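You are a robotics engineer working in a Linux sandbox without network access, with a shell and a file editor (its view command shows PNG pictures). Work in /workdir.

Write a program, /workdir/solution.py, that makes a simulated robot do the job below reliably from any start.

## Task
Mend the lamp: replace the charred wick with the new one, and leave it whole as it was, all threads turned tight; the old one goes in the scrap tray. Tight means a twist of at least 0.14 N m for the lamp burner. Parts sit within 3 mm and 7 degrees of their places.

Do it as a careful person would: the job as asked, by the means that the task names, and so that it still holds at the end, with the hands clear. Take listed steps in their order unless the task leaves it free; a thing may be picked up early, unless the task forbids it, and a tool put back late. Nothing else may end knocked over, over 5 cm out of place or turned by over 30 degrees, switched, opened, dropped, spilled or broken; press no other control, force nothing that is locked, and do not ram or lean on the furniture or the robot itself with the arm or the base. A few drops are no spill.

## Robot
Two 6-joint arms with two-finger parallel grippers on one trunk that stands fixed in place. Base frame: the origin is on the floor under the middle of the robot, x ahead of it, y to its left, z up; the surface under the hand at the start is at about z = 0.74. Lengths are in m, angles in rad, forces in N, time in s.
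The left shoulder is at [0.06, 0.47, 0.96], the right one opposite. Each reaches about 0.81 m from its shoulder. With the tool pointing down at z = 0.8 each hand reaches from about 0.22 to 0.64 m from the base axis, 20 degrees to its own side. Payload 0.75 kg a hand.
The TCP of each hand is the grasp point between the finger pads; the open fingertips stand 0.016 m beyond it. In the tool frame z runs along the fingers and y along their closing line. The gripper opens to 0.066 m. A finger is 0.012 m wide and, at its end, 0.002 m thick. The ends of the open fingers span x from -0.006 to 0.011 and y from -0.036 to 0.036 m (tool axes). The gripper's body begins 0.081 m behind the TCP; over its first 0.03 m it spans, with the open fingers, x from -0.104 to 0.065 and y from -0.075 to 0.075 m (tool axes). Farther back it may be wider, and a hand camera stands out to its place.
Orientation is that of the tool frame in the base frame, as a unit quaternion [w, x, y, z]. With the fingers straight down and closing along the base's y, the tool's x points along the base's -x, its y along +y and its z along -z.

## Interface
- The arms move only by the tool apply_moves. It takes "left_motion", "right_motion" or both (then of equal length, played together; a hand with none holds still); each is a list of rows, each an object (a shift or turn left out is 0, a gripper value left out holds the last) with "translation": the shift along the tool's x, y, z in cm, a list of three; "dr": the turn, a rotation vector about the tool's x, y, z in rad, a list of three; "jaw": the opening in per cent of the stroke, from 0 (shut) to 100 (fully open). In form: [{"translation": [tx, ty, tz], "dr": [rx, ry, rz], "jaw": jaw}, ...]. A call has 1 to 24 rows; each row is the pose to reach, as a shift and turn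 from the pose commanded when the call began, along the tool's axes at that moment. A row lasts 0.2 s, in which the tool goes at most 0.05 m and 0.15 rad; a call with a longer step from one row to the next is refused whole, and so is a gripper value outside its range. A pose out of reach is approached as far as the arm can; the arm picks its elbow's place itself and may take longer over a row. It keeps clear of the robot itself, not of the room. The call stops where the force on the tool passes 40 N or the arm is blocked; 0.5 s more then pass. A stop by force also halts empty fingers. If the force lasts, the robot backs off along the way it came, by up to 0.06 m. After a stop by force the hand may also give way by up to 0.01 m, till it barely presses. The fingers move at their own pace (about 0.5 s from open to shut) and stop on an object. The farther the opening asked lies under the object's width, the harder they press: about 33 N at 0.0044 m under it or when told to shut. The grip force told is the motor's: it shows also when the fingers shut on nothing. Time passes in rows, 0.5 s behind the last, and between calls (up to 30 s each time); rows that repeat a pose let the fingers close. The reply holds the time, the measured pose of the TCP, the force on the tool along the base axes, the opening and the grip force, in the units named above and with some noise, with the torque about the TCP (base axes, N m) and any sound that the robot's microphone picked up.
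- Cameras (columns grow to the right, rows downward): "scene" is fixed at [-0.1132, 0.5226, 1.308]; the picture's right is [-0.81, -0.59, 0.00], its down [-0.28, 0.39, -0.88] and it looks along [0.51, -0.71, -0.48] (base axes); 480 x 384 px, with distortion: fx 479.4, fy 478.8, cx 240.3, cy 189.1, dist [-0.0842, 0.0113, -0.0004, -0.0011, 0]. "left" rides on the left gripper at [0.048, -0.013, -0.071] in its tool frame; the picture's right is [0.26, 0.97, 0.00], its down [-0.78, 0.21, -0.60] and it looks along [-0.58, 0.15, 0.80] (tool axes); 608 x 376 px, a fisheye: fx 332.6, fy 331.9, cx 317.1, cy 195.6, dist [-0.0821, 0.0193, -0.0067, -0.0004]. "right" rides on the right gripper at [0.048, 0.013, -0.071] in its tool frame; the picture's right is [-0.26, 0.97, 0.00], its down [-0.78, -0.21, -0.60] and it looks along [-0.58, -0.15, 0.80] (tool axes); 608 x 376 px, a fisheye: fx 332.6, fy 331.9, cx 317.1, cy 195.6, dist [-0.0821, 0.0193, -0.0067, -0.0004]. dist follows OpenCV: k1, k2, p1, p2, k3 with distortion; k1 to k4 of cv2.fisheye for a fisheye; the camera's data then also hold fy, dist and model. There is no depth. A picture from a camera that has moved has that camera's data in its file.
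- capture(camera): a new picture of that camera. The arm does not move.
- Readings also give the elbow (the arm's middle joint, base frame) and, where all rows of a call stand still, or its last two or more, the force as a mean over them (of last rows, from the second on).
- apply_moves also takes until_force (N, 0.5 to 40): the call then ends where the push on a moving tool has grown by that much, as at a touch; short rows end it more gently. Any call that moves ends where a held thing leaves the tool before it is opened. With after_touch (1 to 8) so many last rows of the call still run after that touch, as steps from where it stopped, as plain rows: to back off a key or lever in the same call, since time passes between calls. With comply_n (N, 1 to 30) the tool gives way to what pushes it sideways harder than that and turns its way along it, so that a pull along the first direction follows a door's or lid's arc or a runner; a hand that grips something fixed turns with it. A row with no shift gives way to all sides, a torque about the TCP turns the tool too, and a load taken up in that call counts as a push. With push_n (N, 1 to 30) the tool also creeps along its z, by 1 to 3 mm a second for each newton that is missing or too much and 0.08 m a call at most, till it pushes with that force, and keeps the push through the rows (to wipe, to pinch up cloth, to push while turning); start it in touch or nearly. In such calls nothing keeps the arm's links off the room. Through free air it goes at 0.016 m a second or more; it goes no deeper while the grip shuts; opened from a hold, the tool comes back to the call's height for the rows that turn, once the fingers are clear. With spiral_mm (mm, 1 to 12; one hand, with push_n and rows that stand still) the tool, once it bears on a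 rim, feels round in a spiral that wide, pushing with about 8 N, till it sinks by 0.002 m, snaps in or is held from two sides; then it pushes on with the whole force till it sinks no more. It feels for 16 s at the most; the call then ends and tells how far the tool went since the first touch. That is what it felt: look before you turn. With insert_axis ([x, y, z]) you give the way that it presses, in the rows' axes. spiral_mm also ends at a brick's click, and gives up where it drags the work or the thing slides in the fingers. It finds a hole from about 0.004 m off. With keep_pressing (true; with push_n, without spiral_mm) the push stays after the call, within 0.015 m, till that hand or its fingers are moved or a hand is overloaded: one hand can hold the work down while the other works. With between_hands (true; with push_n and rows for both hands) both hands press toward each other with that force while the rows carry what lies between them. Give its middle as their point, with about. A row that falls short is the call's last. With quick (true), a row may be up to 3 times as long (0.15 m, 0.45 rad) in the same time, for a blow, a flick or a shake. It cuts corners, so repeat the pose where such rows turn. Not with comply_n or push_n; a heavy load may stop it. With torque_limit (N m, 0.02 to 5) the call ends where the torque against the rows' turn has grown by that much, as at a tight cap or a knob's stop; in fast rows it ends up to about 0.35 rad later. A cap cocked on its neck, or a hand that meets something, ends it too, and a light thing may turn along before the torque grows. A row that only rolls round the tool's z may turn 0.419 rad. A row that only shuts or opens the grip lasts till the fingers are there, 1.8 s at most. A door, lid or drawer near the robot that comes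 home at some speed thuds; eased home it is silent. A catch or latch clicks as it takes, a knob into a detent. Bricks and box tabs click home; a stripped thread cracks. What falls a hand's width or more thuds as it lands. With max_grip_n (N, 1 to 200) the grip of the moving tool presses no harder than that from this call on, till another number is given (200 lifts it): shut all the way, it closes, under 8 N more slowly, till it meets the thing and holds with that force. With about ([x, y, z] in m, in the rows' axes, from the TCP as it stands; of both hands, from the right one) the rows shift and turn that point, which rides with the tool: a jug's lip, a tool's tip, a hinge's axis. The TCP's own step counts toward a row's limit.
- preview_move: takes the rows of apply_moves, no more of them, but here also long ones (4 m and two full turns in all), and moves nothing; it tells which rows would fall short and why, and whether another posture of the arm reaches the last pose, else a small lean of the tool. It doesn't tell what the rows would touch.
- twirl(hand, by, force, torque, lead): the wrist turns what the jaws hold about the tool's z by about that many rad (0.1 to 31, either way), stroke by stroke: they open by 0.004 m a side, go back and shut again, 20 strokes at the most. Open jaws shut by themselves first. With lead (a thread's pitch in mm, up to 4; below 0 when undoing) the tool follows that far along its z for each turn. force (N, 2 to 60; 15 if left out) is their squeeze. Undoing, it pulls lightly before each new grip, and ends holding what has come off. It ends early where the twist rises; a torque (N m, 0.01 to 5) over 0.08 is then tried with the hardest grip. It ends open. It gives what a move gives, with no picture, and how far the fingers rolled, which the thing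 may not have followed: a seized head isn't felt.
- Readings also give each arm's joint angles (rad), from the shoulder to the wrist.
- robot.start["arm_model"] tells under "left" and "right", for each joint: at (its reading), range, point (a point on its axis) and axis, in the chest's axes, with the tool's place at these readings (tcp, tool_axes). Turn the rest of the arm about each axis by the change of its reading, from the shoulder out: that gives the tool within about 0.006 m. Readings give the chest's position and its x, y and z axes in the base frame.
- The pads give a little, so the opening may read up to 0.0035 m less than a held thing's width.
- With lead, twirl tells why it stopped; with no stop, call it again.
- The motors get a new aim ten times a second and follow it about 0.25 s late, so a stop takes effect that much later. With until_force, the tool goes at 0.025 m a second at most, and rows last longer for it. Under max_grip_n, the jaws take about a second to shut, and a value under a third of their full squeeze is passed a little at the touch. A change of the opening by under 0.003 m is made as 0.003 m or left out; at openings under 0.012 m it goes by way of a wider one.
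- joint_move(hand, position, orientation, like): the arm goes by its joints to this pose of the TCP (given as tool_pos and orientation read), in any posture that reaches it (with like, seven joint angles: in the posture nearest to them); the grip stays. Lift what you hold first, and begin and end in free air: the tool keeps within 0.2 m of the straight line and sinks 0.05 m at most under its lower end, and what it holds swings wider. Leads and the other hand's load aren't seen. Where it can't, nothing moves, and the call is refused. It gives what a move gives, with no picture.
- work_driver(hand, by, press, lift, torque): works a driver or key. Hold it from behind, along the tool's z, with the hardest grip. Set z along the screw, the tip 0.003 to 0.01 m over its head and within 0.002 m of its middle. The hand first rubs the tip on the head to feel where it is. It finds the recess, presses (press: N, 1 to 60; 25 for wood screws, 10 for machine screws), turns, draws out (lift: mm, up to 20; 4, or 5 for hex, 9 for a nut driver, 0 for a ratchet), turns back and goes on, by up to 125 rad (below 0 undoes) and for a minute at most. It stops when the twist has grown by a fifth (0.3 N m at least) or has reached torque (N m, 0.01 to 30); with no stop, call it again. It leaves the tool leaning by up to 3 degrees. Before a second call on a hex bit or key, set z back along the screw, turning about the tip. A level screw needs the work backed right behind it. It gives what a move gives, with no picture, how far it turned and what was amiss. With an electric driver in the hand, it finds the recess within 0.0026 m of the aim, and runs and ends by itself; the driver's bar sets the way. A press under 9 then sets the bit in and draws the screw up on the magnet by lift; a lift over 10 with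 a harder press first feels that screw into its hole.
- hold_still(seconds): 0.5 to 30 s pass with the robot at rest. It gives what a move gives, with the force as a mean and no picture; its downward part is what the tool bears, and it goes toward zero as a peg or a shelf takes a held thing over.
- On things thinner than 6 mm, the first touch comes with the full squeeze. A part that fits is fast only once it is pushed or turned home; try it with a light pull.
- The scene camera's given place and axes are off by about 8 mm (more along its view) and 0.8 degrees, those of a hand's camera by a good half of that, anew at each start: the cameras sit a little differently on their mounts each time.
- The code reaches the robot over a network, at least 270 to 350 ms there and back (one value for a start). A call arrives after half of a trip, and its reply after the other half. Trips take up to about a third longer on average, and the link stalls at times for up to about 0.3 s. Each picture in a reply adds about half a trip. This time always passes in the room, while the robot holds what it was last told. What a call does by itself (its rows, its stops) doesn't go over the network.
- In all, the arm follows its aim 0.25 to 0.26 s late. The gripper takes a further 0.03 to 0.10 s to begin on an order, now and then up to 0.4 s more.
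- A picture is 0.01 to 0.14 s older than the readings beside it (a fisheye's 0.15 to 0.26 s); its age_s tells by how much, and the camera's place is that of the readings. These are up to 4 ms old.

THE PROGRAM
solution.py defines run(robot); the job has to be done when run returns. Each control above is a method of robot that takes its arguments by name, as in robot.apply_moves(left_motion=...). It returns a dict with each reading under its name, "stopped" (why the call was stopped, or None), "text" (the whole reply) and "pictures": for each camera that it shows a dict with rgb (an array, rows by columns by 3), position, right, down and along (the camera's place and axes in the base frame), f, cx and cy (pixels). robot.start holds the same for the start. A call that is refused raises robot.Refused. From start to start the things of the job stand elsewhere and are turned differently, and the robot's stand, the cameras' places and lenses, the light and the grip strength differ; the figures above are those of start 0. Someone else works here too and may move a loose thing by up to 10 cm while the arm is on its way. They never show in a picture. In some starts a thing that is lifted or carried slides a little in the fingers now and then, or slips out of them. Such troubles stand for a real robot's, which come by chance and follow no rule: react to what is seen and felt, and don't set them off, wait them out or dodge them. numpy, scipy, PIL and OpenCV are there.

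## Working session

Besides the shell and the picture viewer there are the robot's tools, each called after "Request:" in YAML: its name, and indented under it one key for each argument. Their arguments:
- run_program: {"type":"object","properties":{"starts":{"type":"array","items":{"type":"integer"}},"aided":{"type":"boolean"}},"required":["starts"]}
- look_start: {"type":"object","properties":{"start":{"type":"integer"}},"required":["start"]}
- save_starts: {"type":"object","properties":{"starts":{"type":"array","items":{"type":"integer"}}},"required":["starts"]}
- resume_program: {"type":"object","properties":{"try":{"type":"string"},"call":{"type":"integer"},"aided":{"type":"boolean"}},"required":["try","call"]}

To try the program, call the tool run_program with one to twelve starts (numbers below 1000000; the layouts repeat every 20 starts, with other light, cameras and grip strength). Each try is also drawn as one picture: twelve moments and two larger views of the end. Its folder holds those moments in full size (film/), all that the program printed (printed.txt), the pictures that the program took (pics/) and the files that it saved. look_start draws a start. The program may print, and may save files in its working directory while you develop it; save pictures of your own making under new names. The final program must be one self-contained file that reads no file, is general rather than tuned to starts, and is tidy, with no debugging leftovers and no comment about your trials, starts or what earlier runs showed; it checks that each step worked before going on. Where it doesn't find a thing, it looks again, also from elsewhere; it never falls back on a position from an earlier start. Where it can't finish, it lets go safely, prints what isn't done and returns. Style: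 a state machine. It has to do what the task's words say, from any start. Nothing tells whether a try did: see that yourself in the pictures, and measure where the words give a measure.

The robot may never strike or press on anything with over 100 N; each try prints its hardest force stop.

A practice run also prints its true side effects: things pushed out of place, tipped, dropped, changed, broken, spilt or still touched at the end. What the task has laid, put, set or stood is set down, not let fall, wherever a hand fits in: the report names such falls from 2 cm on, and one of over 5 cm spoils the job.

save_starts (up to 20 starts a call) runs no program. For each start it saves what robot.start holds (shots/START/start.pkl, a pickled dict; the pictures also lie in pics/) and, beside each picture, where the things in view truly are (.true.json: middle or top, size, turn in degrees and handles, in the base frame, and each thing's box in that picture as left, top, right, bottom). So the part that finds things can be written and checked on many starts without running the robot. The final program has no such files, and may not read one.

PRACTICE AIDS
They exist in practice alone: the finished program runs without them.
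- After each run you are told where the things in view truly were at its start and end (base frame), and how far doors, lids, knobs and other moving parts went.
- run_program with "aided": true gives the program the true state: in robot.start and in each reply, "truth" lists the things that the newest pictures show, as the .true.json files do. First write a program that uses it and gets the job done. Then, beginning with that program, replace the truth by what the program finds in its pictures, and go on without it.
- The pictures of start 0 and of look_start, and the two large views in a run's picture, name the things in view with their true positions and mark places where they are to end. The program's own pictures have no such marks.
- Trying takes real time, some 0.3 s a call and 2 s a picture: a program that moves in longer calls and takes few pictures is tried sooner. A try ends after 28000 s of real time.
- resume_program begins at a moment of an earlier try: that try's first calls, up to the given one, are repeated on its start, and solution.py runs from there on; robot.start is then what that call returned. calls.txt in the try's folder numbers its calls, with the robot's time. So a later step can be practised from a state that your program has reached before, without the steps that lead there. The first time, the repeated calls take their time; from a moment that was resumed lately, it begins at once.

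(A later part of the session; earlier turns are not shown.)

```bash
cd /workdir && cat src/f_world.py
```

```text
# ---------------------------------------------------------------- what is on the table

CELL = 0.005
CELLS = grid(np.arange(0.1, 0.75, CELL), np.arange(-0.5, 0.5, CELL))
PLATFORM_X, PLATFORM_Z = 0.175, 0.82        # the front upper edge of the robot's own trunk
SEAT_GAP, SEAT_TILT = 0.003, np.radians(7)  # how closely a part has to sit in its place


def distance(points, place):
    return np.linalg.norm(points[..., :2] - place[:2], axis=-1)


def fit_near(arm, view, shape, T, shift, tilt=0.0):
    """Measure the shape near pose T; it may be off by about shift, spun, and tilted by tilt."""
    covariance = (doubt((T - arm.tool)[:3, 3], [shift, shift, min(shift, 0.004)], 4 * shift)
                  + doubt(0 * UP, 0, [tilt, tilt, 25 * shift]))
    turn = np.kron(np.eye(2), arm.tool[:3, :3])
    return measure(view, shape, inv(arm.tool) @ T, turn.T @ covariance @ turn)


class Thing:
    """The tray, or parts that sit on each other. Its pose is None while it is held or lost."""

    def __init__(self, parts):
        self.pose = self.mark = self.last_seen = None
        self.fallen = False                 # it does not stand upright on the table or the tray
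        self.become(parts)

    def become(self, parts, undone=0.0):
        self.parts, self.name, self.undone = parts, parts[0], undone
        self.shape = Tray() if self.name == 'tray' else Round(parts, undone)

    @property
    def place(self):
        return self.pose[:3, 3]

    @property
    def middle(self):
        return mapped(self.pose, self.shape.height / 2 * UP)

    @property
    def top(self):
        """How far it stands out over the table."""
        return self.shape.span(self.pose)[1] - TABLE_Z if self.fallen else self.shape.height

    def seat_of(self, name, over=0.0):
        """The middle of a part's underside, or the point so far along the axis from there."""
        return mapped(self.pose, (self.shape.seats[name] + over) * UP)

    def forget(self):
        if self.pose is not None:
            self.last_seen = self.place
        self.pose, self.mark, self.fallen = None, None, False


class World:
    """Where the things stand and where the table is bare, as far as the pictures have shown."""

    def __init__(self, arms):
        self.arms, self.calibration, self.glimpses = arms, Calibration(arms), []
        self.lamp = Thing(['foot', 'old wick', 'burner', 'chimney', 'shade'])
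        self.tray = Thing(['tray'])
        self.things = [self.lamp, Thing(['new wick']), self.tray]

    def host(self, name):
        return next((thing for thing in self.things if name in thing.parts), None)

    def standing(self, but=None):
        return [thing for thing in self.things if thing.pose is not None and thing is not but]

    def lost(self):
        loads = [arm.load for arm in self.arms]
        return [thing for thing in self.things if thing.pose is None and thing not in loads]

    def scrapped(self, thing):
        """Whether thing is the old wick, and lies in the tray."""
        if not thing or thing.name != 'old wick' or thing.pose is None or self.tray.pose is None:
            return False
        return bool(np.all(np.abs(mapped(inv(self.tray.pose), thing.middle)[:2]) < Tray.half))

    def split(self, name):
        """Make a part of the lamp, with what sits on it, a thing of its own."""
        at = self.lamp.parts.index(name)
        self.things.append(Thing(self.lamp.parts[at:]))
        self.lamp.become(self.lamp.parts[:at])
        self.things[-1].last_seen, self.lamp.mark = self.lamp.place, None
        return self.things[-1]

    def join(self, thing):
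        self.things.remove(thing)
        self.lamp.become(self.lamp.parts + thing.parts, THREAD * (thing.name == 'burner'))

    # seeing

    def note_table(self, arm, view):
        self.glimpses.append((arm, arm.q, view, likenesses(view)[TABLE] > 0.5))

    def see(self, arm, view, thing, shift):
        """Measure the thing about where it is thought to be. False if it is not there."""
        fit = fit_near(arm, view, thing.shape, thing.pose, shift)
        return self.accept(arm, fit, thing)

    def accept(self, arm, fit, thing):
        if fit.support < thing.shape.sure:
            trace('  not seen', thing.name, fit.support)  #DBG
            return False
        old = thing.place.copy()  #DBG
        if thing.fallen:
            thing.pose = arm.tool @ fit.pose
        else:
            thing.pose = spun(thing.pose, change_between(thing.pose, arm.tool @ fit.pose)[5])
            self.calibration.add(arm, fit, thing)
        trace('  seen', arm.name[0], thing.name, fit.support, fit.points, 'moved', (thing.place - old)[:2] * 1e3, 'res', ((arm.tool @ fit.pose)[:3, 3] - thing.place) * 1e3, np.degrees((arm.tool @ fit.pose)[:2, 2]), 'err', (thing.place - true_at(thing.name))[:2] * 1e3, 'mark', thing.mark)  #DBG
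        return True

    def match(self, arm, view, thing, toppled, bar):
        """The pose, and its fit, that best suit the whole picture, if they score over bar."""
        maps, shape, best = likenesses(view), thing.shape, (None, None)
        if toppled and self.tray.pose is not None:
            maps[TABLE] = np.maximum(maps[TABLE], maps[STEEL] * self.tray_mask(arm, view))
        for stances in shape.stances(toppled):
            for score, T in spot(view, maps, arm.tool, shape, stances)[:3]:
                if score > 0.45:
                    fit = fit_near(arm, view, shape, T, 0.005, 0.04)
                    trace('  spotted', thing.name, round(np.degrees(lean(T))), score, fit.support, T[:2, 3] * 1e3, true_at(thing.name)[:2] * 1e3) if toppled or score + fit.support - shape.sure > bar else 0  #DBG
                    if fit.support > shape.sure - 0.08 and score + fit.support - shape.sure > bar:
                        bar, best = score + fit.support - shape.sure, (T, fit)
        return best

    def find(self, arm, view, thing, toppled=False):
        """Search the whole picture for the thing; toppled tells that it may have fallen over."""
        T, fit = self.match(arm, view, thing, toppled, 0.62)
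        if fit:
            thing.pose, thing.fallen = T, lean(T) > 0.1
            thing.pose = raised(T, Tray.floor * self.scrapped(thing))
            self.accept(arm, fit, thing)

    def tray_mask(self, arm, view):
        rim = self.tray.shape.outline(None, CELL)[0]
        pixels = view.project(mapped(inv(arm.tool) @ self.tray.pose, rim))
        hull = cv2.convexHull(pixels.astype(np.int32))
        return cv2.fillConvexPoly(np.zeros_like(view.usable), hull, 1)

    def find_on_lamp(self, arm, view, thing):
        """See whether a part that has slipped has come to rest in its seat, or over it."""
        shape = Round(thing.parts, among=self.lamp.parts)
        seats = [self.lamp.seat_of(thing.name, LEAD * THREAD * (thing.name == 'burner') + over)
                 for over in (0, 0.01, 0.02, 0.03)]
        fit = max([fit_near(arm, view, shape, pose(seat), 0.003, 0.08) for seat in seats],
                  key=lambda fit: fit.support)
        T = arm.tool @ fit.pose
        trace('  on lamp', thing.name, fit.support, (T[:3, 3] - seats[0]) * 1e3, np.degrees(lean(T)), true_all())  #DBG
        if fit.support > shape.sure:
            thing.pose, thing.fallen = T, True
            if np.linalg.norm(thing.place - seats[0]) < SEAT_GAP and lean(T) < SEAT_TILT:
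                self.join(thing)

    def seated(self, arm, view, name):
        """Whether the picture shows the part in its place, as measured from the parts below."""
        lamp, at = self.lamp, self.lamp.parts.index(name)
        below, above = lamp.parts[:at], lamp.parts[at:]
        base = fit_near(arm, view, Round(below, lamp.undone, above), lamp.pose, 0.002)
        seat = base.pose @ pose(lamp.shape.seats[name] * UP)
        part = measure(view, Round(above, among=below), seat, doubt(0 * UP, 0.002, 0.04))
        offset = inv(seat) @ part.pose
        trace('  seating', name, part.support, base.support, offset[:3, 3] * 1e3, np.degrees(lean(offset)), true_all())  #DBG
        return (part.support > Round.sure - 0.05 and lean(offset) < SEAT_TILT
                and np.linalg.norm(offset[:3, 3]) < SEAT_GAP)

    # room

    def room(self):
        """For each cell, how far it lies within the bare table; below zero outside of it."""
        bare = np.zeros(CELLS.shape[:2], np.uint8)
        for arm, q, view, table in self.glimpses:
            tool = arm.forward(q + arm.error)[0]
            i, j = np.moveaxis(np.round(view.project(mapped(inv(tool), CELLS))).astype(int), -1, 0)
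            near = np.linalg.norm(CELLS - tool[:3, 3], axis=-1) < 0.5
            bare |= near & table[np.clip(j, 0, len(table) - 1), np.clip(i, 0, table.shape[1] - 1)]
        bare = cv2.medianBlur(bare, 3)
        inside, outside = (cv2.distanceTransform(m, cv2.DIST_L2, 5) for m in (bare, 1 - bare))
        return CELL * (inside - outside)

    def free_spot(self, thing, reaches):
        """A bare place for thing, near the lamp but clear of all; reaches holds (arm, range)."""
        room, radius = self.room(), thing.shape.radius
        cost = distance(CELLS, self.lamp.place) + 5 * (np.maximum(0, radius + 0.03 - room)
                                                       + np.maximum(0, 0.27 - CELLS[..., 0]))
        barred = (room < radius / 2 + 0.015) | (CELLS[..., 0] < 0.24)
        for other in self.standing(thing):
            gap = distance(CELLS, other.place) - radius - other.shape.radius
            tall = max(thing.shape.height, other.shape.height) > 0.1 and other is not self.lamp
            cost += 4 * np.maximum(0, (0.09 if tall else 0.045) - gap)
            barred |= gap < 0.015
        for arm, limit in reaches:
            cost += 3 * np.maximum(0, distance(CELLS, arm.shoulder) - 0.54)
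            barred |= distance(CELLS, arm.shoulder) > limit
        barred.all() or save_room(room, cost, barred)  #DBG
        return None if barred.all() else CELLS[~barred][cost[~barred].argmin()]

    def headroom(self, arm, poses):
        """For each pose, how high the TCP has to be for hand and load to pass over everything."""
        bulk = arm.bulk(arm.width)
        points = np.array([mapped(T, bulk) - T[2, 3] * UP for T in poses])
        tops = np.where(points[..., 0] < PLATFORM_X + 0.015, PLATFORM_Z, TABLE_Z + 0.02)
        for thing in self.standing() + self.lost():
            reach = thing.shape.radius + 0.025 + thing.fallen * thing.shape.height / 4
            near = thing.pose is None or distance(points, thing.middle) < reach
            tops = np.maximum(tops, near * (TABLE_Z + thing.top))
        return (tops - points[..., 2]).max(1) + 0.015

    def roomiest(self, arm, poses, width, host=None, costs=0):
        """The index of the pose that best combines clearance, easy reach and a plain posture."""
        bulk, room = arm.bulk(width), self.room()

        def cost(T):
            points = mapped(T, bulk)
            body = points[:len(BODY)]
            gaps = [np.maximum(points[:, 0] - PLATFORM_X, points[:, 2] - PLATFORM_Z).min(),
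                    body[:, 2].min() - TABLE_Z + 0.005]
            for thing in self.standing(host):
                radii, heights = thing.shape.section.T[..., None]
                gaps.append(np.maximum(distance(points, thing.place) - radii,
                                       points[:, 2] - TABLE_Z - heights).min())
            ahead = body[body[:, 0] > T[0, 3]]
            cells = np.clip((ahead - CELLS[0, 0])[:, :2] / CELL, 0, np.array(room.shape) - 1)
            slope = ahead[:, 2] - TABLE_Z + 1.5 * np.maximum(room[tuple(cells.T.astype(int))], -0.1)
            turn = rotvec(T[:3, :3] @ arm.pointing(T[:3, 3])[:3, :3].T)
            return (60 * np.maximum(0, 0.02 - np.array(gaps)).sum()
                    + 10 * max(0, 0.02 - slope.min(initial=1))
                    + 100 * max(0, arm.stretch(raised(T, 0.05)))
                    + np.linalg.norm(turn * [1, 1, 0.5]))

        order = np.argsort(costs + np.array([cost(T) for T in poses]))
        return next((i for i in order if arm.reaches(raised(poses[i], 0.05))), order[0])
```

```bash
cd /workdir && sed -n 1,420p src/g_job.py
```

```text
# ---------------------------------------------------------------- handling things

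# Where a part is gripped over its underside, how wide it is there, how far the jaws open for it,
# their force, how far over its seat it comes free, and how far over it it may come to rest.
Grip = namedtuple('Grip', 'height width opening force entry slack')
GRIPS = {'chimney': Grip(0.108, 0.0342, STROKE, 15, 0.014, 0.005),
         'burner': Grip(0.020, 0.052, STROKE, 15, 0.028, 0.007),
         'old wick': Grip(0.018, 0.021, 0.044, 12, 0.030, 0.004),
         'new wick': Grip(0.018, 0.021, 0.044, 12, 0.030, 0.004)}
PAD = 0.008                         # how far beyond the TCP the pads bear on a part
YAWS = np.linspace(-1.6, 1.6, 9)
EASY_PITCH = 0.45
SWEEP = 2.5                         # how far the wrist rolls to either side in a stroke
LOOKOUTS = [np.array([x, y, TABLE_Z]) for x in (0.33, 0.47, 0.22) for y in (-0.22, -0.06, 0.1, 0.28)]


class Hands:
    """Looks at, takes and sets down things; each step raises Trouble if it has not worked."""

    def __init__(self, robot):
        self.arms = [Arm(robot, 'left'), Arm(robot, 'right')]
        self.world = World(self.arms)
        self.out = list(self.arms)          # the arms that are not at rest

    def holder(self):
        return next((arm for arm in self.arms if arm.load), None)

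    def nearest(self, place):
        return min(self.arms, key=lambda arm: distance(place, arm.shoulder))

    # going places

    def travel(self, arm, target):
        """Up, across and down to target, once the other arm is out of the way."""
        for other in set(self.out) - {arm}:
            self.rest(other)
        self.out = [arm]
        self.cross(arm, target)

    def cross(self, arm, target):
        """A load is carried no higher than it has to be; an empty hand stays up all the way."""
        start = arm.aim
        way = [start] + arm.way(start, target, 0.02)
        heights = maximum_filter1d(self.world.headroom(arm, way), 3)
        if arm.load:
            heights = np.minimum(np.maximum.accumulate(heights),
                                 np.maximum.accumulate(heights[::-1])[::-1])
        else:
            way, heights = [start, target], [max(start[2, 3], target[2, 3], *heights)] * 2
        heights[0], heights[-1] = max(heights[0], start[2, 3]), max(heights[-1], target[2, 3])
        arm.move(*[arm.eased(raised(T, z - T[2, 3])) for T, z in zip(way, heights)], target)

    def rest(self, arm):
        self.cross(arm, arm.pointing(arm.shoulder + [0.29, -0.07 * arm.side, 0.08]))

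    # looking

    def view(self, arm):
        """Take a picture, and measure anew how the load sits in the fingers."""
        view = arm.look()
        if arm.load:
            self.measure_hold(arm, view)
            for band in arm.load.shape.bands():
                view.hide(mapped(arm.hold, band))
        self.world.note_table(arm, view)
        return view

    def measure_hold(self, arm, view):
        """Fit the load where it was in the fingers, and failing that where it may have slid."""
        def fit_from(slide, swivel, scale):
            guess = pose(-slide * arm.tool[2, :3], rot([0, swivel, 0])) @ arm.hold
            spread = doubt(guess[:3, 3], scale * np.array([0.002, 0.001, 0.002]),
                           [0.015, 0.04 * scale, 0.01])
            return measure(view, arm.load.shape, guess, spread)

        fits = [fit_from(0, 0, 1)]
        if fits[0].support < 0.3:
            fits += [fit_from(slide, swivel, 2) for slide in (0, 0.007, 0.014)
                     for swivel in (0, -0.2, 0.2)]
        fit = max(fits, key=lambda fit: fit.support + 0.02 * (fit is fits[0]))
        trace('  in hand', arm.load.name, fit.support, len(fits), fit.pose[:3, 3] * 1e3, np.degrees(fit.pose[:2, 2]), 'moved', change_between(arm.hold, fit.pose)[:3] * 1e3, 'w', arm.width)  #DBG
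        if fit.support < Round.sure or not self.grips(arm, arm.load.name):
            raise Trouble(f'the {arm.load.name} is not to be seen in the fingers')
        arm.hold = fit.pose

    def look_down(self, arm, place, height, aside):
        """Look at place with fingers or load at least height over the table, and to one side."""
        out = arm.outward(place)
        place = (np.r_[place[:2], TABLE_Z + height] - aside * arm.side * np.cross(UP, out)
                 - (0.04 if not arm.load else 0.03 * ('wick' in arm.load.name)) * out)
        place[0] = max(place[0], 0.2)
        target = arm.eased(arm.bearing(place) if arm.load else arm.pointing(place + FINGERTIP * UP))
        lack = self.world.headroom(arm, [target])[0] - target[2, 3]
        target = arm.eased(raised(target, max(0, lack)))
        self.travel(arm, arm.eased(arm.run_up(target)))
        arm.move(target, step=0.009)
        return self.view(arm)

    def watcher(self, place):
        """The arm to look at place with, its jaws open if they are empty; None if too far."""
        arm = self.holder() or self.nearest(place)
        if not arm.load and arm.width < 0.06:
            arm.jaws(STROKE)
        return arm if distance(place, arm.shoulder) < 0.7 else None

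    def look_out(self, arm, place):
        return self.look_down(arm, place, *((0.15, 0.05) if arm.load else (0.27, 0)))

    def search(self, thing):
        """Look for a lost thing from one place after another, first where it was last."""
        world, places, loose = self.world, LOOKOUTS, thing.name in GRIPS
        if thing.last_seen is not None:
            places = sorted(places + [thing.last_seen], key=lambda p: distance(p, thing.last_seen))
            if loose and distance(thing.last_seen, world.lamp.place) < 0.06:
                arm, height = self.watcher(world.lamp.place), thing.shape.height
                view = self.look_down(arm, world.lamp.place, height + 0.11, 0.7 * height)
                world.find_on_lamp(arm, view, thing)
        for place in places:
            arm = thing in world.lost() and self.watcher(place)
            hint = world.match(arm, self.look_out(arm, place), thing, loose, 0.5)[0] if arm else None
            arm = hint is not None and self.watcher(hint[:3, 3])
            if arm:
                place = mapped(hint, thing.shape.height / 2 * UP)
                view = self.look_down(arm, place, thing.shape.height + 0.07, 0.05)
                world.find(arm, view, thing, loose)

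    def confirm(self, arm, view, thing, shift):
        if not self.world.see(arm, view, thing, shift):
            thing.forget()
            raise Trouble(f'the {thing.name} is not where it was')

    def inspect(self, arm, thing):
        aside, height = 0.04 if arm.load else 0.02, thing.top + 0.025
        if thing is self.world.tray:
            aside, height = 0.07, 0.1
        elif arm.load and arm.load.name == 'chimney':
            aside = 0.13
        self.confirm(arm, self.look_down(arm, thing.middle, height, aside), thing, 0.008)

    def hover(self, arm, thing, target_of, tolerance):
        """Settle at target_of() and look at the thing, till the look confirms its place."""
        point = arm.hold[:3, 3] if arm.load else np.zeros(3)
        self.travel(arm, arm.run_up(target_of()))
        for attempt in range(5):
            arm.settle(target_of(), tolerance, point)
            view = self.view(arm)
            if not (arm.load and arm.load.name == 'chimney'):       # the shade hides the lamp
                self.confirm(arm, view, thing, 0.003)
            miss = mapped(arm.tool, point) - mapped(target_of(), point)
            trace('  hover miss', miss * 1e3, np.degrees(change_between(arm.tool, target_of())[3:]))  #DBG
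            if np.linalg.norm(miss * [1, 1, 0.3]) < (1.5 + 0.25 * attempt) * tolerance:
                return
        raise Trouble(f'the hand does not come to rest over the {thing.name}')

    # taking

    def grip_pose(self, name, axes):
        """Where the tool, turned as axes, grips the part with its fingers clear of the table."""
        T = pose(self.world.host(name).seat_of(name, GRIPS[name].height) - PAD * axes[:, 2], axes)
        tips = mapped(T, on_finger(FINGER_HULLS[0], 0, 1))
        return raised(T, max(0, TABLE_Z + 0.003 - tips[:, 2].min()))

    def grasp(self, arm, name, axes, force):
        """From above the part, close the jaws on it with the tool turned as axes."""
        grip, thing = GRIPS[name], self.world.host(name)
        rise = FINGERTIP + (0.028 if thing.fallen else Round([name]).height - grip.height)
        self.hover(arm, thing, lambda: raised(self.grip_pose(name, axes), rise),
                   0.002 if thing.fallen else 0.0007)
        arm.shift(-rise, free=True)
        if arm.sag > 0.005:
            raise Trouble(f'the fingers came down on something at the {name}')
        off = (arm.tool - self.grip_pose(name, axes))[:3, 3] * 1e3  #DBG
        arm.relax()
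        arm.jaws(0, force)
        arm.goal = arm.q
        trace('closed', name, arm.width, off, (arm.tool - self.grip_pose(name, axes))[:3, 3] * 1e3, 'lift', arm.lift, true_all())  #DBG
        if not self.grips(arm, name):
            raise Trouble(f'the fingers missed the {name}')

    def grips(self, arm, name):
        return abs(arm.width - GRIPS[name].width + 0.002) < 0.003

    def let_go(self, arm, opening):
        """Take the weight off, open the jaws and draw them up."""
        arm.unload()
        arm.jaws(opening)
        arm.shift(0.035, 0.012, free=True)

    def pick(self, name, goal):
        """Take a part with the hand, and the pitch, that best suit both its place and the goal."""
        grip, thing = GRIPS[name], self.world.host(name)
        ends = [place + (grip.height + 0.063) * UP for place in (thing.seat_of(name), goal)]
        arm = min(self.arms, key=lambda arm: arm.pitch_for(*ends))
        pitch = min(arm.pitch_for(*ends), MAX_TILT - 0.1)
        if pitch > EASY_PITCH and self.nearest(thing.place) is not self.nearest(goal):
            arm = self.nearest(thing.place)
            pitch = np.clip(arm.pitch_for(ends[0]), 0.25, MAX_TILT - 0.1)
        arm.jaws(grip.opening)
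        self.inspect(arm, thing)
        self.take(arm, name, [(p, yaw) for p in np.arange(pitch, 0.7, 0.05) for yaw in YAWS])
        return arm

    def pick_fallen(self, thing):
        """Take a fallen part so that tilting the hand brings it as nearly upright as can be."""
        arm = self.nearest(thing.place)
        arm.jaws(STROKE)
        self.inspect(arm, thing)
        arm.jaws(GRIPS[thing.name].opening)
        tilt, out, axis = lean(thing.pose), arm.outward(thing.place), thing.pose[:3, 2]
        heading = np.arctan2(np.cross(out, axis)[2], out @ axis)
        ways = [(1, heading), (-1, heading - np.pi * np.sign(heading))]
        if np.sin(tilt) < 0.15:
            ways = [(sense, yaw) for sense in (1, -1) for yaw in YAWS]
        turns, rests = zip(*[((pitch, yaw), abs(tilt + sense * pitch) - MAX_TILT)
                             for sense, yaw in ways if abs(yaw) < 2.4
                             for pitch in np.linspace(-MAX_TILT, MAX_TILT, 21)])
        self.take(arm, thing.name, turns, 3 * np.maximum(rests, 0))
        return arm

    def take(self, arm, name, turns, costs=0):
        """Grip and lift the part, with the best of these pairs of pitch and yaw."""
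        grip, thing = GRIPS[name], self.world.host(name)
        poses = [self.grip_pose(name, arm.pointing(thing.place, *turn)[:3, :3]) for turn in turns]
        best = self.world.roomiest(arm, poses, grip.opening, thing, costs)
        trace('pick', name, arm.name, 'pitch, yaw', np.array(turns[best]), 'of', np.array(turns[0]))  #DBG
        self.grasp(arm, name, poses[best][:3, :3], grip.force)
        self.lift(arm, name)

    def lift(self, arm, name):
        """Lift the gripped part, with what sits on it, and see that nothing else comes along."""
        thing = self.world.host(name)
        arm.hold = inv(arm.tool) @ pose(thing.seat_of(name), thing.pose[:3, :3])
        if thing is self.world.lamp:
            arm.load = self.world.split(name)
            arm.shift(0.012, 0.006)
            if name != 'chimney':
                self.check_left_behind(arm)
            arm.shift(GRIPS[name].entry - 0.005, 0.006)
        else:
            rise = 0.015 + thing.fallen * GRIPS[name].entry
            thing.forget()
            arm.load = thing
            arm.shift(rise, 0.006)
        trace('lifted', name, true_all())  #DBG
        self.view(arm)

    def check_left_behind(self, arm):
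        lamp = self.world.lamp
        fit = fit_near(arm, self.view(arm), lamp.shape, raised(lamp.pose, 0.005), 0.004)
        trace('  left behind', fit.support, ((arm.tool @ fit.pose)[:3, 3] - lamp.place) * 1e3)  #DBG
        if fit.support > Round.sure and (arm.tool @ fit.pose)[2, 3] > TABLE_Z + 0.006:
            self.lower(arm, 0.008)
            self.leave_on_lamp(arm)
            raise Trouble(f'the lamp came up with the {lamp.parts[-1]}')

    def fetch(self, name, goal):
        """Get the part into a hand that holds it upright at goal, by way of the table if need be."""
        for _ in range(3):
            arm = self.holder() or self.pick(name, goal)
            T = arm.bearing(goal + 0.04 * UP)
            if arm.stretch(T) < 0.01 and lean(T @ arm.hold) < 0.01:
                return arm
            self.park(arm, (self.nearest(goal), 0.64))
        raise Trouble(f'the place for the {name} is out of reach')

    # setting down

    def lower(self, arm, *steps):
        """Lower the load by the steps, then bit by bit, till it is borne; gives its height then."""
        height = arm.underside(arm.tool) - TABLE_Z
        for step in steps + (0.003,) * 7:
            arm.shift(-step, 0.005)
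            before, height = height, arm.underside(arm.tool) - TABLE_Z
            trace('  lower', step * 1e3, 'height', height * 1e3, 'off', (arm.tool - arm.aim)[:3, 3] * 1e3, 'lift', arm.lift, true_all())  #DBG
            if arm.sag > 0.006 or arm.sag > 0.003 and before - height < 0.0007:
                return height
        raise Trouble(f'nothing bears the {arm.load.name}')

    def best_yaw(self, arm, place, host=None):
        poses = [arm.bearing(place, yaw) for yaw in YAWS]
        return YAWS[self.world.roomiest(arm, poses, GRIPS[arm.load.name].opening, host)]

    def put_down(self, arm, place, yaw, opening):
        """From a little above place, set the load down there."""
        thing = arm.load
        arm.move(*[arm.bearing(place + over * UP, yaw) for over in (0.025, 0.007)], step=0.009)
        if self.lower(arm, 0.005) > place[2] - TABLE_Z + 0.008:
            arm.shift(0.03)
            raise Trouble(f'something is in the way of the {thing.name}')
        held, arm.load = arm.tool @ arm.hold, None
        thing.last_seen = np.r_[held[:2, 3], place[2]]
        thing.pose = pose(thing.last_seen) if lean(held) < 0.1 else None
        self.let_go(arm, opening)
        if thing.pose is not None:
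            self.confirm(arm, self.view(arm), thing, 0.003)

    def park(self, arm, *reaches):
        """Set the load down on the bare table, where the (arm, range) pairs reach it too."""
        world, thing = self.world, arm.load
        reaches += ((arm, EASY_REACH - 0.015 - WRIST_TO_TCP * np.clip(arm.hold[0, 2], -0.4, 0.1)),)
        for lookout in sorted(LOOKOUTS, key=lambda place: distance(place, arm.tool[:3, 3])):
            place = world.free_spot(thing, reaches)
            if place is not None:
                yaw = self.best_yaw(arm, place)
                trace('put down', thing.name, place, 'yaw', yaw)  #DBG
                self.travel(arm, arm.bearing(place + 0.035 * UP, yaw))
                self.view(arm)
                return self.put_down(arm, place, yaw, GRIPS[thing.name].opening)
            if self.watcher(lookout):
                self.look_out(arm, lookout)
        raise Trouble(f'no bare place for the {thing.name} is to be seen')

    def scrap(self):
        """Stand the old wick in the middle of the tray."""
        tray = self.world.tray
        arm = self.fetch('old wick', tray.place + Tray.floor * UP)
        self.inspect(arm, tray)
        yaw = self.best_yaw(arm, tray.place + Tray.floor * UP, tray)
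        self.hover(arm, tray, lambda: arm.bearing(tray.place + 0.04 * UP, yaw), 0.002)
        self.put_down(arm, tray.place + Tray.floor * UP, yaw, 0.034)
        trace('scrapped', true_loose())  #DBG
        self.inspect(arm, tray)

    def fit(self, name):
        """Set the part on the lamp, in its seat."""
        lamp, grip = self.world.lamp, GRIPS[name]
        arm = self.fetch(name, lamp.seat_of(name, grip.entry))
        self.inspect(arm, lamp)
        yaw = self.best_yaw(arm, lamp.seat_of(name), lamp)
        self.hover(arm, lamp, lambda: arm.bearing(lamp.seat_of(name, grip.entry + 0.005), yaw),
                   0.0008 if name == 'chimney' else 0.00045)
        trace('insert', name, 'yaw', yaw, true_all())  #DBG
        lamp.mark = None
        if self.lower(arm, 0.010, grip.entry - 0.002 - grip.slack) > SEATS[name] + grip.slack:
            arm.shift(grip.entry + 0.01)
            raise Trouble(f'the {name} does not go into its seat')
        self.leave_on_lamp(arm)
        if not self.in_place(arm, name):
            self.world.split(name)
            raise Trouble(f'the {name} does not sit in its place')

    def leave_on_lamp(self, arm):
        thing, arm.load = arm.load, None
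        self.world.join(thing)
        self.let_go(arm, GRIPS[thing.name].opening)

    def in_place(self, arm, name):
        """Look, if need be from a second place, whether the lamp's top part is in its seat."""
        lamp = self.world.lamp
        for aside in (0.13, 0.17) if name == 'chimney' else (0, 0.05):
            view = self.look_down(arm, lamp.place, 0.13, aside) if aside else self.view(arm)
            if self.world.see(arm, view, lamp, 0.005) and self.world.seated(arm, view, name):
                return True
        return False

    # the burner's thread

    def over_burner(self):
        arm = self.nearest(self.world.lamp.place)
        arm.jaws(STROKE)
        self.inspect(arm, self.world.lamp)
        return arm

    def take_burner(self, arm, yaw, force):
        """Grip the burner from above, the wrist rolled to yaw; gives the wrist's own drag."""
        arm.roll(yaw - arm.yaw)
        drag, place = max(0.1, abs(arm.twist) - 0.03), self.world.lamp.seat_of('burner', 0.05)
        trace('  idle twist', arm.twist)  #DBG
        self.grasp(arm, 'burner', arm.pointing(place, 0, yaw)[:3, :3], force)
        return drag

    def unscrew(self):
        """Undo the burner stroke by stroke and lift it off."""
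        lamp, arm = self.world.lamp, self.over_burner()
        while lamp.undone < THREAD:
            self.take_burner(arm, -SWEEP, 20)
            arm.roll(SWEEP - arm.yaw, 0.3)
            trace('stroke', arm.twist, arm.lift, (arm.tool - arm.aim)[:3, 3] * 1e3, true_all())  #DBG
            lamp.become(lamp.parts, min(THREAD, lamp.undone + 2 * SWEEP))
            self.let_go(arm, STROKE)
        self.take_burner(arm, -SWEEP, 20)
        arm.roll(-arm.yaw, 0.3)
        self.lift(arm, 'burner')

    def screw_down(self):
        """Turn the burner down its thread stroke by stroke, and tight; whether it then sits right."""
        lamp, arm = self.world.lamp, self.over_burner()
        for _ in range(5):
            tight = self.stroke_down(arm, self.take_burner(arm, SWEEP, 28))
            lamp.become(lamp.parts, 0 if tight else max(0.5, lamp.undone - SWEEP + arm.yaw))
            self.let_go(arm, STROKE)
            if tight:
                return self.in_place(arm, 'burner')
        return False

    def stroke_down(self, arm, drag):
        arm.shift(-0.005)
        while arm.yaw > -2.0:
            stopped = arm.roll(-0.5, 0.13, torque_limit=0.12)
            trace('  turn', arm.yaw, stopped, 'twist', arm.twist, 'lift', arm.lift, 'sag', arm.sag * 1e3, true_all())  #DBG
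            if stopped:
                arm.shift(-0.004)
            if (stopped or -arm.twist - drag > 0.2) and self.snug(arm, drag):
                return True
        return False

    def snug(self, arm, drag):
        """Turn on in small steps till the burner resists firmly; False if it runs on freely."""
        twists = []
        while arm.yaw > -2.9:
            arm.roll(-0.04)
            twists.append(-arm.twist - drag)
            trace('  snug', arm.yaw, arm.goal[5] - arm.q[5], 'twist', arm.twist, true_all())  #DBG
            if twists[-1] > 0.36 or len(twists) > 8 and min(twists[-8:]) > 0.23:
                return True
            if len(twists) > 4 and max(twists[-4:]) < 0.12:
                break
        return False
```

```bash
cd /workdir && sed -n 420,900p src/g_job.py
```

```text
        return False

    # after a trouble

    def get_clear(self):
        """Note a load that is gone, and draw empty fingers off whatever they are at."""
        for arm in self.out:
            if arm.load and not self.grips(arm, arm.load.name):
                arm.load.last_seen, arm.load = arm.tool[:3, 3], None
            if not arm.load:
                self.let_go(arm, min(STROKE, max(arm.width + 0.016, 0.044)))

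    def shed(self):
        """Lower the load right where it is till something bears it, and let go."""
        arm = self.holder()
        if arm:
            self.lower(arm, *[0.006] * 40)
            opening, arm.load = GRIPS[arm.load.name].opening, None
            self.let_go(arm, opening)


# ---------------------------------------------------------------- the state machine

PATIENCE = 20                       # troubles after which the job is given up


class Mender:
    """Each state is a method. It names the next state, or leaves that to next_state."""

    def __init__(self, robot):
        self.robot, self.hands = robot, Hands(robot)
        self.world, self.lamp = self.hands.world, self.hands.world.lamp
        self.troubles, self.checked = [], False

    def run(self):
        state = self.first_look
        while state != self.finish:
            trace('STATE', state.__name__)  #DBG
            try:
                state = state() or self.next_state()
            except (Trouble, self.robot.Refused) as trouble:
                print(f'{state.__name__}: {trouble}')
                trace('TROUBLE', trouble, true_all(), true_loose())  #DBG
                self.troubles.append(state)
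                state = self.recover if len(self.troubles) <= PATIENCE else self.finish
        self.finish()

    def next_state(self):
        parts, old = self.lamp.parts, self.world.host('old wick')
        if self.world.lost():
            return self.search
        if self.fallen():
            return self.set_aside if self.hands.holder() else self.stand_up
        if 'old wick' in parts and 'burner' in parts:
            if self.hands.holder():
                return self.set_aside
            return self.take_off_chimney if 'chimney' in parts else self.take_off_burner
        if old and not self.world.scrapped(old):
            arm = self.hands.holder()
            return self.set_aside if arm and arm.load is not old else self.scrap_old_wick
        if 'new wick' not in parts:
            return self.fit_new_wick
        if 'burner' not in parts:
            return self.fit_burner
        if self.lamp.undone:
            return self.tighten_burner
        if 'chimney' not in parts:
            return self.fit_chimney
        return self.finish if self.checked else self.check

    def fallen(self):
        return [thing for thing in self.world.standing()
                if thing.fallen and not self.world.scrapped(thing)]

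    def first_look(self):
        for arm in self.hands.arms:
            self.take_stock(arm, arm.look(self.robot.start))
        return self.survey

    def survey(self):
        for place in LOOKOUTS[:4]:
            arm = self.hands.watcher(place)
            self.take_stock(arm, self.hands.look_out(arm, place))

    def take_stock(self, arm, view):
        self.world.note_table(arm, view)
        for thing in self.world.things:
            self.world.find(arm, view, thing)

    def search(self):
        thing = self.world.lost()[0]
        self.hands.search(thing)
        if thing in self.world.lost():
            print(f'The {thing.name} is nowhere to be seen.')
            if thing.name != 'old wick':
                return self.finish
            self.world.things.remove(thing)

    def stand_up(self):
        self.hands.park(self.hands.pick_fallen(self.fallen()[0]))

    def take_off_chimney(self):
        self.hands.pick('chimney', self.lamp.seat_of('chimney'))

    def take_off_burner(self):
        self.hands.unscrew()

    def set_aside(self):
        self.hands.park(self.hands.holder())

    def scrap_old_wick(self):
        self.hands.scrap()

    def fit_new_wick(self):
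        self.hands.fit('new wick')

    def fit_burner(self):
        self.hands.fit('burner')

    def tighten_burner(self):
        if not self.hands.screw_down():
            self.lamp.become(self.lamp.parts, 0)
            return self.take_off_burner

    def fit_chimney(self):
        self.hands.fit('chimney')

    def check(self):
        """See that the old wick is still in the tray."""
        old, arm = self.world.host('old wick'), self.hands.watcher(self.world.tray.place)
        self.hands.inspect(arm, self.world.tray)
        if old:
            self.hands.confirm(arm, self.hands.view(arm), old, 0.005)
        self.checked = True

    def recover(self):
        """Get clear; a load that has failed at the same step three times is gripped anew."""
        self.hands.get_clear()
        if self.hands.holder() and self.troubles[-3:] == self.troubles[-1:] * 3:
            self.troubles.append(self.recover)
            return self.set_aside

    def finish(self):
        hands = self.hands
        steps = [] if self.checked else [hands.get_clear, lambda: hands.holder() and self.set_aside(),
                                         hands.shed]
        for step in steps + [lambda: [hands.rest(arm) for arm in hands.out]]:
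            with suppress(Trouble, self.robot.Refused):
                step()
        parts = self.lamp.parts
        undone = [text for text, done in (
            ('the old wick is not seen in the tray', self.world.scrapped(self.world.host('old wick'))),
            ('the new wick is not in', 'new wick' in parts),
            ('the burner is not screwed on tight', 'burner' in parts and not self.lamp.undone),
            ('chimney and shade are not on', 'chimney' in parts)) if not done]
        print('Not done: ' + '; '.join(undone) + '.' if undone else 'The lamp is mended.')


def run(robot):
    Mender(robot).run()
```

```bash
cd /workdir && cat dev/load.py dev/dbg.py dev/pv.py dev/lg.py dev/sum.sh dev/tr.sh build.py
```

```text
import sys,pickle,time,json,glob; sys.path.insert(0,'dev')
def trace(*a): pass
exec(''.join(open(f).read() for f in sorted(glob.glob('src/[a-f]_*.py'))))
np.set_printoptions(precision=2,suppress=True,linewidth=190)
NAMES = {'foot': 'paraffin lamp foot', 'old wick': 'charred wick', 'new wick': 'new wick', 'burner': 'lamp burner','chimney': 'lamp chimney', 'shade': 'lamp shade', 'tray': 'scrap tray'}
WHOLE=['foot','old wick','burner','chimney','shade']
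class Rb:
    def __init__(s,st): s.start=st
def shot(s):
    st=pickle.load(open(f'shots/{s}/start.pkl','rb')); T={}
    for f in glob.glob(f'shots/{s}/pics/*.true.json'):
        for t in json.load(open(f))['things']: T[t['name']]=t
    return st,T
def at(T,n):
    t=T.get(NAMES[n]); return None if t is None else np.array(t['centre'][:2]+[t['foot_top_z'][0]])
def overlay(v,items,sc=1):
    im=cv2.resize(v.image[:,:,::-1].astype(np.uint8),None,fx=sc,fy=sc,interpolation=cv2.INTER_CUBIC)
    for sh,T in items:
        if isinstance(sh,Tray):
            c=np.array([(x,y,.022) for x,y in ((-.045,-.035),(.045,-.035),(.045,.035),(-.045,.035))]); cv2.polylines(im,[np.round(v.project(mapped(T,c))*sc).astype(np.int32)],True,(0,255,255),1)
        else:
            for q in expected_edges(v,sh,T)[0]: cv2.circle(im,tuple(int(c*8) for c in (q+.5)*sc-.5),4,(255,255,0),-1,cv2.LINE_AA,3)
    return im
def sheet(ims,cols,out='view/a.png'):
    ims=list(ims)
    while len(ims)%cols: ims.append(ims[0]*0)
    cv2.imwrite(out,np.vstack([np.hstack(ims[i:i+cols]) for i in range(0,len(ims),cols)]))
def runlog(r): return pickle.load(open(f'runs/{r}/log.pkl','rb'))
def pic(L,i):
    r=L[i][2]; return list(r['pictures'].values())[0]['rgb'][:,:,::-1].copy()
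def label(im,t): cv2.putText(im,str(t),(5,20),0,0.7,(0,255,255),2); return im
def captures(r):
    """(index, arm, view, truth) for each picture of a run, arms uncalibrated"""
    L=runlog(r); arms={h:Arm(Rb(L[0][2]),h) for h in ('left','right')}; T={}
    for i,(n,k,rep) in enumerate(L):
        for t in rep.get('truth',[]): T[t['name']]=t
        if n=='capture':
            a=arms[k['camera']]; yield i,a,View(rep['pictures'][a.name],a.mount,a.width),dict(T)
        elif 'left_tool_pos' in rep:
            for a in arms.values(): a.note(rep)


# ---- development only
import pickle, os, time as _time
np.set_printoptions(precision=2, suppress=True, linewidth=200)
TRUTH, LOG, CLOCK = {}, [], [0.0, 0, 0]
NAMES = {'foot': 'paraffin lamp foot', 'old wick': 'charred wick', 'new wick': 'new wick', 'burner': 'lamp burner',
         'chimney': 'lamp chimney', 'shade': 'lamp shade', 'tray': 'scrap tray'}
TRACE = open('trace.txt', 'w')
def trace(*a):
    print('%d %.0f' % (CLOCK[1], CLOCK[0]), *[round(float(x), 3) if isinstance(x, (float, np.floating)) else x for x in a], file=TRACE, flush=True)
def true_at(n):
    t = TRUTH.get(NAMES[n])
    return np.array(t['centre'][:2] + [t['foot_top_z'][0]]) if t else np.full(3, np.nan)
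def true_all():
    f = true_at('foot'); out = 'foot %s y%s t%s' % (np.round(f * 1e3), TRUTH.get(NAMES['foot'], {}).get('yaw'), TRUTH.get(NAMES['foot'], {}).get('tilt'))
    for n in ('old wick', 'new wick', 'burner', 'chimney', 'shade'):
        if NAMES[n] in TRUTH and np.linalg.norm((true_at(n) - f)[:2]) < 0.03:
            t = TRUTH[NAMES[n]]
            out += ' | %s %s t%s' % (n[:3], np.round((true_at(n) - f - [0, 0, SEATS[n]]) * 1e3), t['tilt']) + (' y%s' % t['yaw'] if n == 'burner' else '')
    return out
def true_loose():
    return ' | '.join('%s %s t%s' % (n, np.round(true_at(n) * 1e3), TRUTH[NAMES[n]].get('tilt')) for n in NAMES if NAMES[n] in TRUTH)
def save_room(room, cost, barred):
    im = np.dstack([np.clip(room * 3000 + 60, 0, 255) * (room > 0), ~barred * np.clip(255 - 600 * (cost - cost[~barred].min()), 40, 255), (room <= 0) * 60]).astype(np.uint8)
    cv2.imwrite('room%d.png' % CLOCK[1], cv2.resize(im[::-1, ::-1], None, fx=3, fy=3, interpolation=cv2.INTER_NEAREST))
class Tap:
    def __init__(s, robot, replay=None):
        s.robot = robot; s.Refused = robot.Refused; s.replay = list(replay or [])
        s.start = s.take('start', {}, s.replay.pop(0)[2] if s.replay else robot.start)
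    def take(s, name, kw, r):
        t = r.get('truth', [])
        for x in (t if isinstance(t, list) else t['things']): TRUTH[x['name']] = x
        CLOCK[0] = r.get('time_s', CLOCK[0]); CLOCK[1] = len(LOG); LOG.append((name, kw, r)); return r
    def __getattr__(s, name):
        def call(**kw):
            if s.replay:
                n, k, r = s.replay.pop(0); assert n == name, (len(LOG), n, name); return s.take(name, kw, r)
            return s.take(name, kw, getattr(s.robot, name)(**kw))
        return call
_run = run
def run(robot):
    replay = pickle.load(open(REPLAY[0], 'rb'))[:REPLAY[1] + 1] if REPLAY else None
    try: _run(Tap(robot, replay))
    except Exception:
        import traceback; print(traceback.format_exc())
    finally:
        pickle.dump(LOG, open('log.pkl', 'wb')); trace('END', true_all(), true_loose())
exec(open('dev/load.py').read())
L=runlog(sys.argv[1]); cols=int(sys.argv[2]); sc=float(sys.argv[3])
sheet([label(cv2.resize(pic(L,int(i)),None,fx=sc,fy=sc,interpolation=cv2.INTER_AREA if sc<1 else cv2.INTER_CUBIC),i) for i in sys.argv[4:]],cols)
import sys,pickle,numpy as np
np.set_printoptions(precision=3,suppress=True,linewidth=200)
L=pickle.load(open(f'runs/{sys.argv[1]}/log.pkl','rb')); h=sys.argv[4] if len(sys.argv)>4 else 'left'
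KEYS=('time_s','left_','right_','chest','left j','right j')
for i in range(int(sys.argv[2]),min(len(L),int(sys.argv[3])+1)):
    n,k,r=L[i]
    t={x['name']:x for x in r.get('truth',[])}
    extra=[l for l in r.get('text','').splitlines() if not l.startswith(KEYS)]
    if n=='capture': print(i,n,k,{a:(b['centre'],b['tilt']) for a,b in t.items() if 'wick' in a or a in('lamp burner','lamp chimney','scrap tray')}); continue
    rows=k.get('left_motion') or k.get('right_motion'); hh='left' if 'left_motion' in k else 'right'
    print(i,hh[0],len(rows),np.round(rows[-1].get('translation',[0]),2),rows[-1].get('jaw',''),r[hh+'_tool_pos'],r[hh+'_force'],r[hh+'_torque'],r[hh+'_gripper_width'],r['stopped'] or '',' / '.join(extra)[:300])
#!/bin/bash
# sum.sh RUNPREFIX : troubles, slides and end state of each run
for d in runs/$1*; do echo "== $d $(tail -1 $d/printed.txt)"; grep -E "TROUBLE|stopped|out of reach" $d/trace.txt | sed 's/ foot \[.*//' | cut -c1-130 | head -${2:-8}
python3 - $d <<'PY'
import re,sys
last=None
for l in open(sys.argv[1]+'/trace.txt'):
    if 'closed' in l: last=None
    m=re.search(r"in hand (.*?) ([0-9.]+) (\d+) \[(.*?)\] \[(.*?)\] moved \[(.*?)\]",l)
    if m:
        mv=[float(x) for x in m[6].split()]
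        if last==m[1] and max(map(abs,mv))>2 or float(m[2])<0.26: print('   slide',l.split()[0],m[1],m[2],m[3],'['+' '.join(m[4].split())+']',m[5].split(),'moved',mv)
        last=m[1]
PY
done
#!/bin/bash
# tr.sh RUN pattern [width]
grep -E "$2" runs/$1/trace.txt | sed 's/np.float64//g; s/array//g; s/  */ /g' | cut -c1-${3:-170}
import sys,glob,re
mode=sys.argv[1]
files=sorted(glob.glob('src/*.py'))
src=''.join(open(f).read() for f in files)
if mode=='final':
    src=''.join(l for l in src.splitlines(True) if '#DBG' not in l)
else:
    rp=repr(('/workdir/runs/%s/log.pkl'%sys.argv[2],int(sys.argv[3]))) if len(sys.argv)>3 else 'None'
    src+=open('dev/dbg.py').read()+'REPLAY = '+rp+'\n'
open('solution.py','w').write(src); compile(src,'solution.py','exec'); print(len(src.splitlines()),'lines')
```

```bash
cd /workdir && dev/tr.sh 019_start38 'tray|TROUBLE|STATE' 220 | sed -n 1,70p; python3 dev/pv.py 019_start38 2 1 141 147
```

```text
0 0 STATE first_look
0 0 STATE survey
4 10 spotted tray 0 0.669 0.572 [253.57 17.86] [271. 24.]
4 10 seen r tray 0.572 39 moved [8.23 1.49] res [ 0.03 0.1 -0.01] [-0.22 0.08] err [-9.19 -4.65] mark 0
7 17 spotted tray 0 0.848 0.741 [267.86 25. ] [271. 24.]
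7 17 seen r tray 0.741 66 moved [-11.78 11.06] res [-0.7 0.47 0.14] [ 2.11 -1.14] err [-14.92 12.06] mark 0
11 29 spotted tray 0 0.851 0.67 [275. 32.14] [271. 24.]
11 29 seen l tray 0.67 70 moved [-0.67 -5. ] res [-0.2 0.26 1.28] [0.58 0.5 ] err [3.33 3.15] mark 0
14 36 STATE take_off_chimney
34 66 STATE set_aside
44 81 STATE take_off_burner
111 191 STATE set_aside
121 206 STATE scrap_old_wick
141 237 seen l tray 0.462 61 moved [-10.33 -11.89] res [ 1.52 -0. -2.39] [1.09 1.09] err [-7. -8.75] mark 7
147 246 not seen tray 0.345
147 246 TROUBLE the tray is not where it was foot [360. 220. 740.] y-90.0 t0 foot [360. 220. 740.] t0 | old wick [262. 16. 779.] t0 | new wick [401. 84. 740.] t0 | burner [467. 154. 740.] t0 | chimney [420. 362. 740.] t0
147 246 STATE recover
147 246 STATE search
150 251 spotted tray 0 0.739 0.349 [275. 32.14] [271. 24.]
150 251 spotted tray 0 0.729 0.431 [282.14 32.14] [271. 24.]
150 251 spotted tray 0 0.728 0.646 [275. 32.14] [271. 24.]
156 262 spotted tray 0 0.761 0.545 [275. 17.86] [271. 24.]
159 267 spotted tray 0 0.624 0.513 [275. 39.29] [271. 24.]
159 267 seen l tray 0.513 65 moved [ 13.49 -17.62] res [-2.35 0.37 3.16] [ 0.04 -1.65] err [17.49 -2.33] mark 8
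159 267 STATE scrap_old_wick
162 272 seen l tray 0.464 67 moved [-9.95 -8.03] res [-0.08 -0.16 0.19] [0.28 0.49] err [ 7.54 -10.36] mark 9
166 278 not seen tray 0.269
166 278 TROUBLE the tray is not where it was foot [360. 220. 740.] y-90.0 t0 foot [360. 220. 740.] t0 | old wick [275. 13. 780.] t1 | new wick [401. 84. 740.] t0 | burner [467. 154. 740.] t0 | chimney [420. 362. 740.] t0
166 278 STATE recover
166 278 STATE search
169 283 spotted tray 0 0.724 0.603 [275. 32.14] [271. 24.]
178 301 spotted tray 0 0.745 0.551 [275. 17.86] [271. 24.]
181 306 spotted tray 0 0.623 0.66 [267.86 39.29] [271. 24.]
181 306 seen l tray 0.66 70 moved [ 6.87 -16.94] res [-0.72 0. 1.15] [0.88 0.42] err [ 3.72 -1.66] mark 10
181 306 STATE scrap_old_wick
184 311 seen l tray 0.494 67 moved [-10.82 -7.43] res [ 1.38 0.17 -2.27] [0.95 0.73] err [-7.1 -9.08] mark 11
188 317 not seen tray 0.316
188 317 TROUBLE the tray is not where it was foot [360. 220. 740.] y-90.0 t0 foot [360. 220. 740.] t0 | old wick [260. 16. 782.] t1 | new wick [401. 84. 740.] t0 | burner [467. 154. 740.] t0 | chimney [420. 362. 740.] t0
188 317 STATE recover
188 317 STATE set_aside
198 330 STATE search
202 339 spotted tray 0 0.954 0.67 [275. 25.] [271. 24.]
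205 345 spotted tray 0 0.809 0.607 [275. 25.] [271. 24.]
205 345 seen l tray 0.607 118 moved [-0.38 -1.44] res [ 0.4 -0.5 -0.83] [-0.26 0.61] err [ 3.62 -0.44] mark 13
205 345 STATE scrap_old_wick
238 393 seen l tray 0.52 67 moved [-10.63 -8.71] res [ 1.54 0.16 -2.41] [0.95 0.8 ] err [-7.01 -9.15] mark 14
242 399 not seen tray 0.301
242 399 TROUBLE the tray is not where it was foot [360. 220. 740.] y-90.0 t0 foot [360. 220. 740.] t0 | old wick [259. 16. 778.] t0 | new wick [401. 84. 740.] t0 | burner [467. 154. 740.] t0 | chimney [420. 362. 740.] t0
242 399 STATE recover
242 399 STATE search
245 404 spotted tray 0 0.73 0.618 [275. 32.14] [271. 24.]
245 404 spotted tray 0 0.728 0.624 [275. 32.14] [271. 24.]
251 415 spotted tray 0 0.752 0.591 [275. 17.86] [271. 24.]
254 420 spotted tray 0 0.629 0.637 [275. 39.29] [271. 24.]
254 420 seen l tray 0.637 71 moved [ -0.41 -15.87] res [ 0.56 0.2 -0.89] [1.23 0.83] err [ 3.59 -0.59] mark 15
254 420 STATE scrap_old_wick
257 425 seen l tray 0.533 68 moved [-10.99 -8.43] res [ 1.23 0.03 -1.89] [0.77 0.91] err [-7.4 -9.02] mark 16
263 434 not seen tray 0.31
263 434 TROUBLE the tray is not where it was foot [360. 220. 740.] y-90.0 t0 foot [360. 220. 740.] t0 | old wick [261. 15. 780.] t1 | new wick [401. 84. 740.] t0 | burner [467. 154. 740.] t0 | chimney [420. 362. 740.] t0
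263 434 STATE recover
263 434 STATE search
266 439 spotted tray 0 0.73 0.337 [275. 32.14] [271. 24.]
266 439 spotted tray 0 0.73 0.6 [275. 32.14] [271. 24.]
269 444 spotted tray 0 0.576 0.556 [275. 32.14] [271. 24.]
269 444 seen l tray 0.556 48 moved [ -9.99 -16.12] res [ 1.43 0.04 -2.97] [1. 0.35] err [-5.99 -7.98] mark 17
269 444 STATE scrap_old_wick
272 449 seen l tray 0.489 74 moved [-0.92 -0.55] res [-0.52 -0.44 0.38] [-0.15 0.2 ] err [-6.91 -8.53] mark 17
276 455 not seen tray 0.302
276 455 TROUBLE the tray is not where it was foot [360. 220. 740.] y-90.0 t0 foot [360. 220. 740.] t0 | old wick [261. 15. 780.] t0 | new wick [401. 84. 740.] t0 | burner [467. 154. 740.] t0 | chimney [420. 362. 740.] t0
276 455 STATE recover
```

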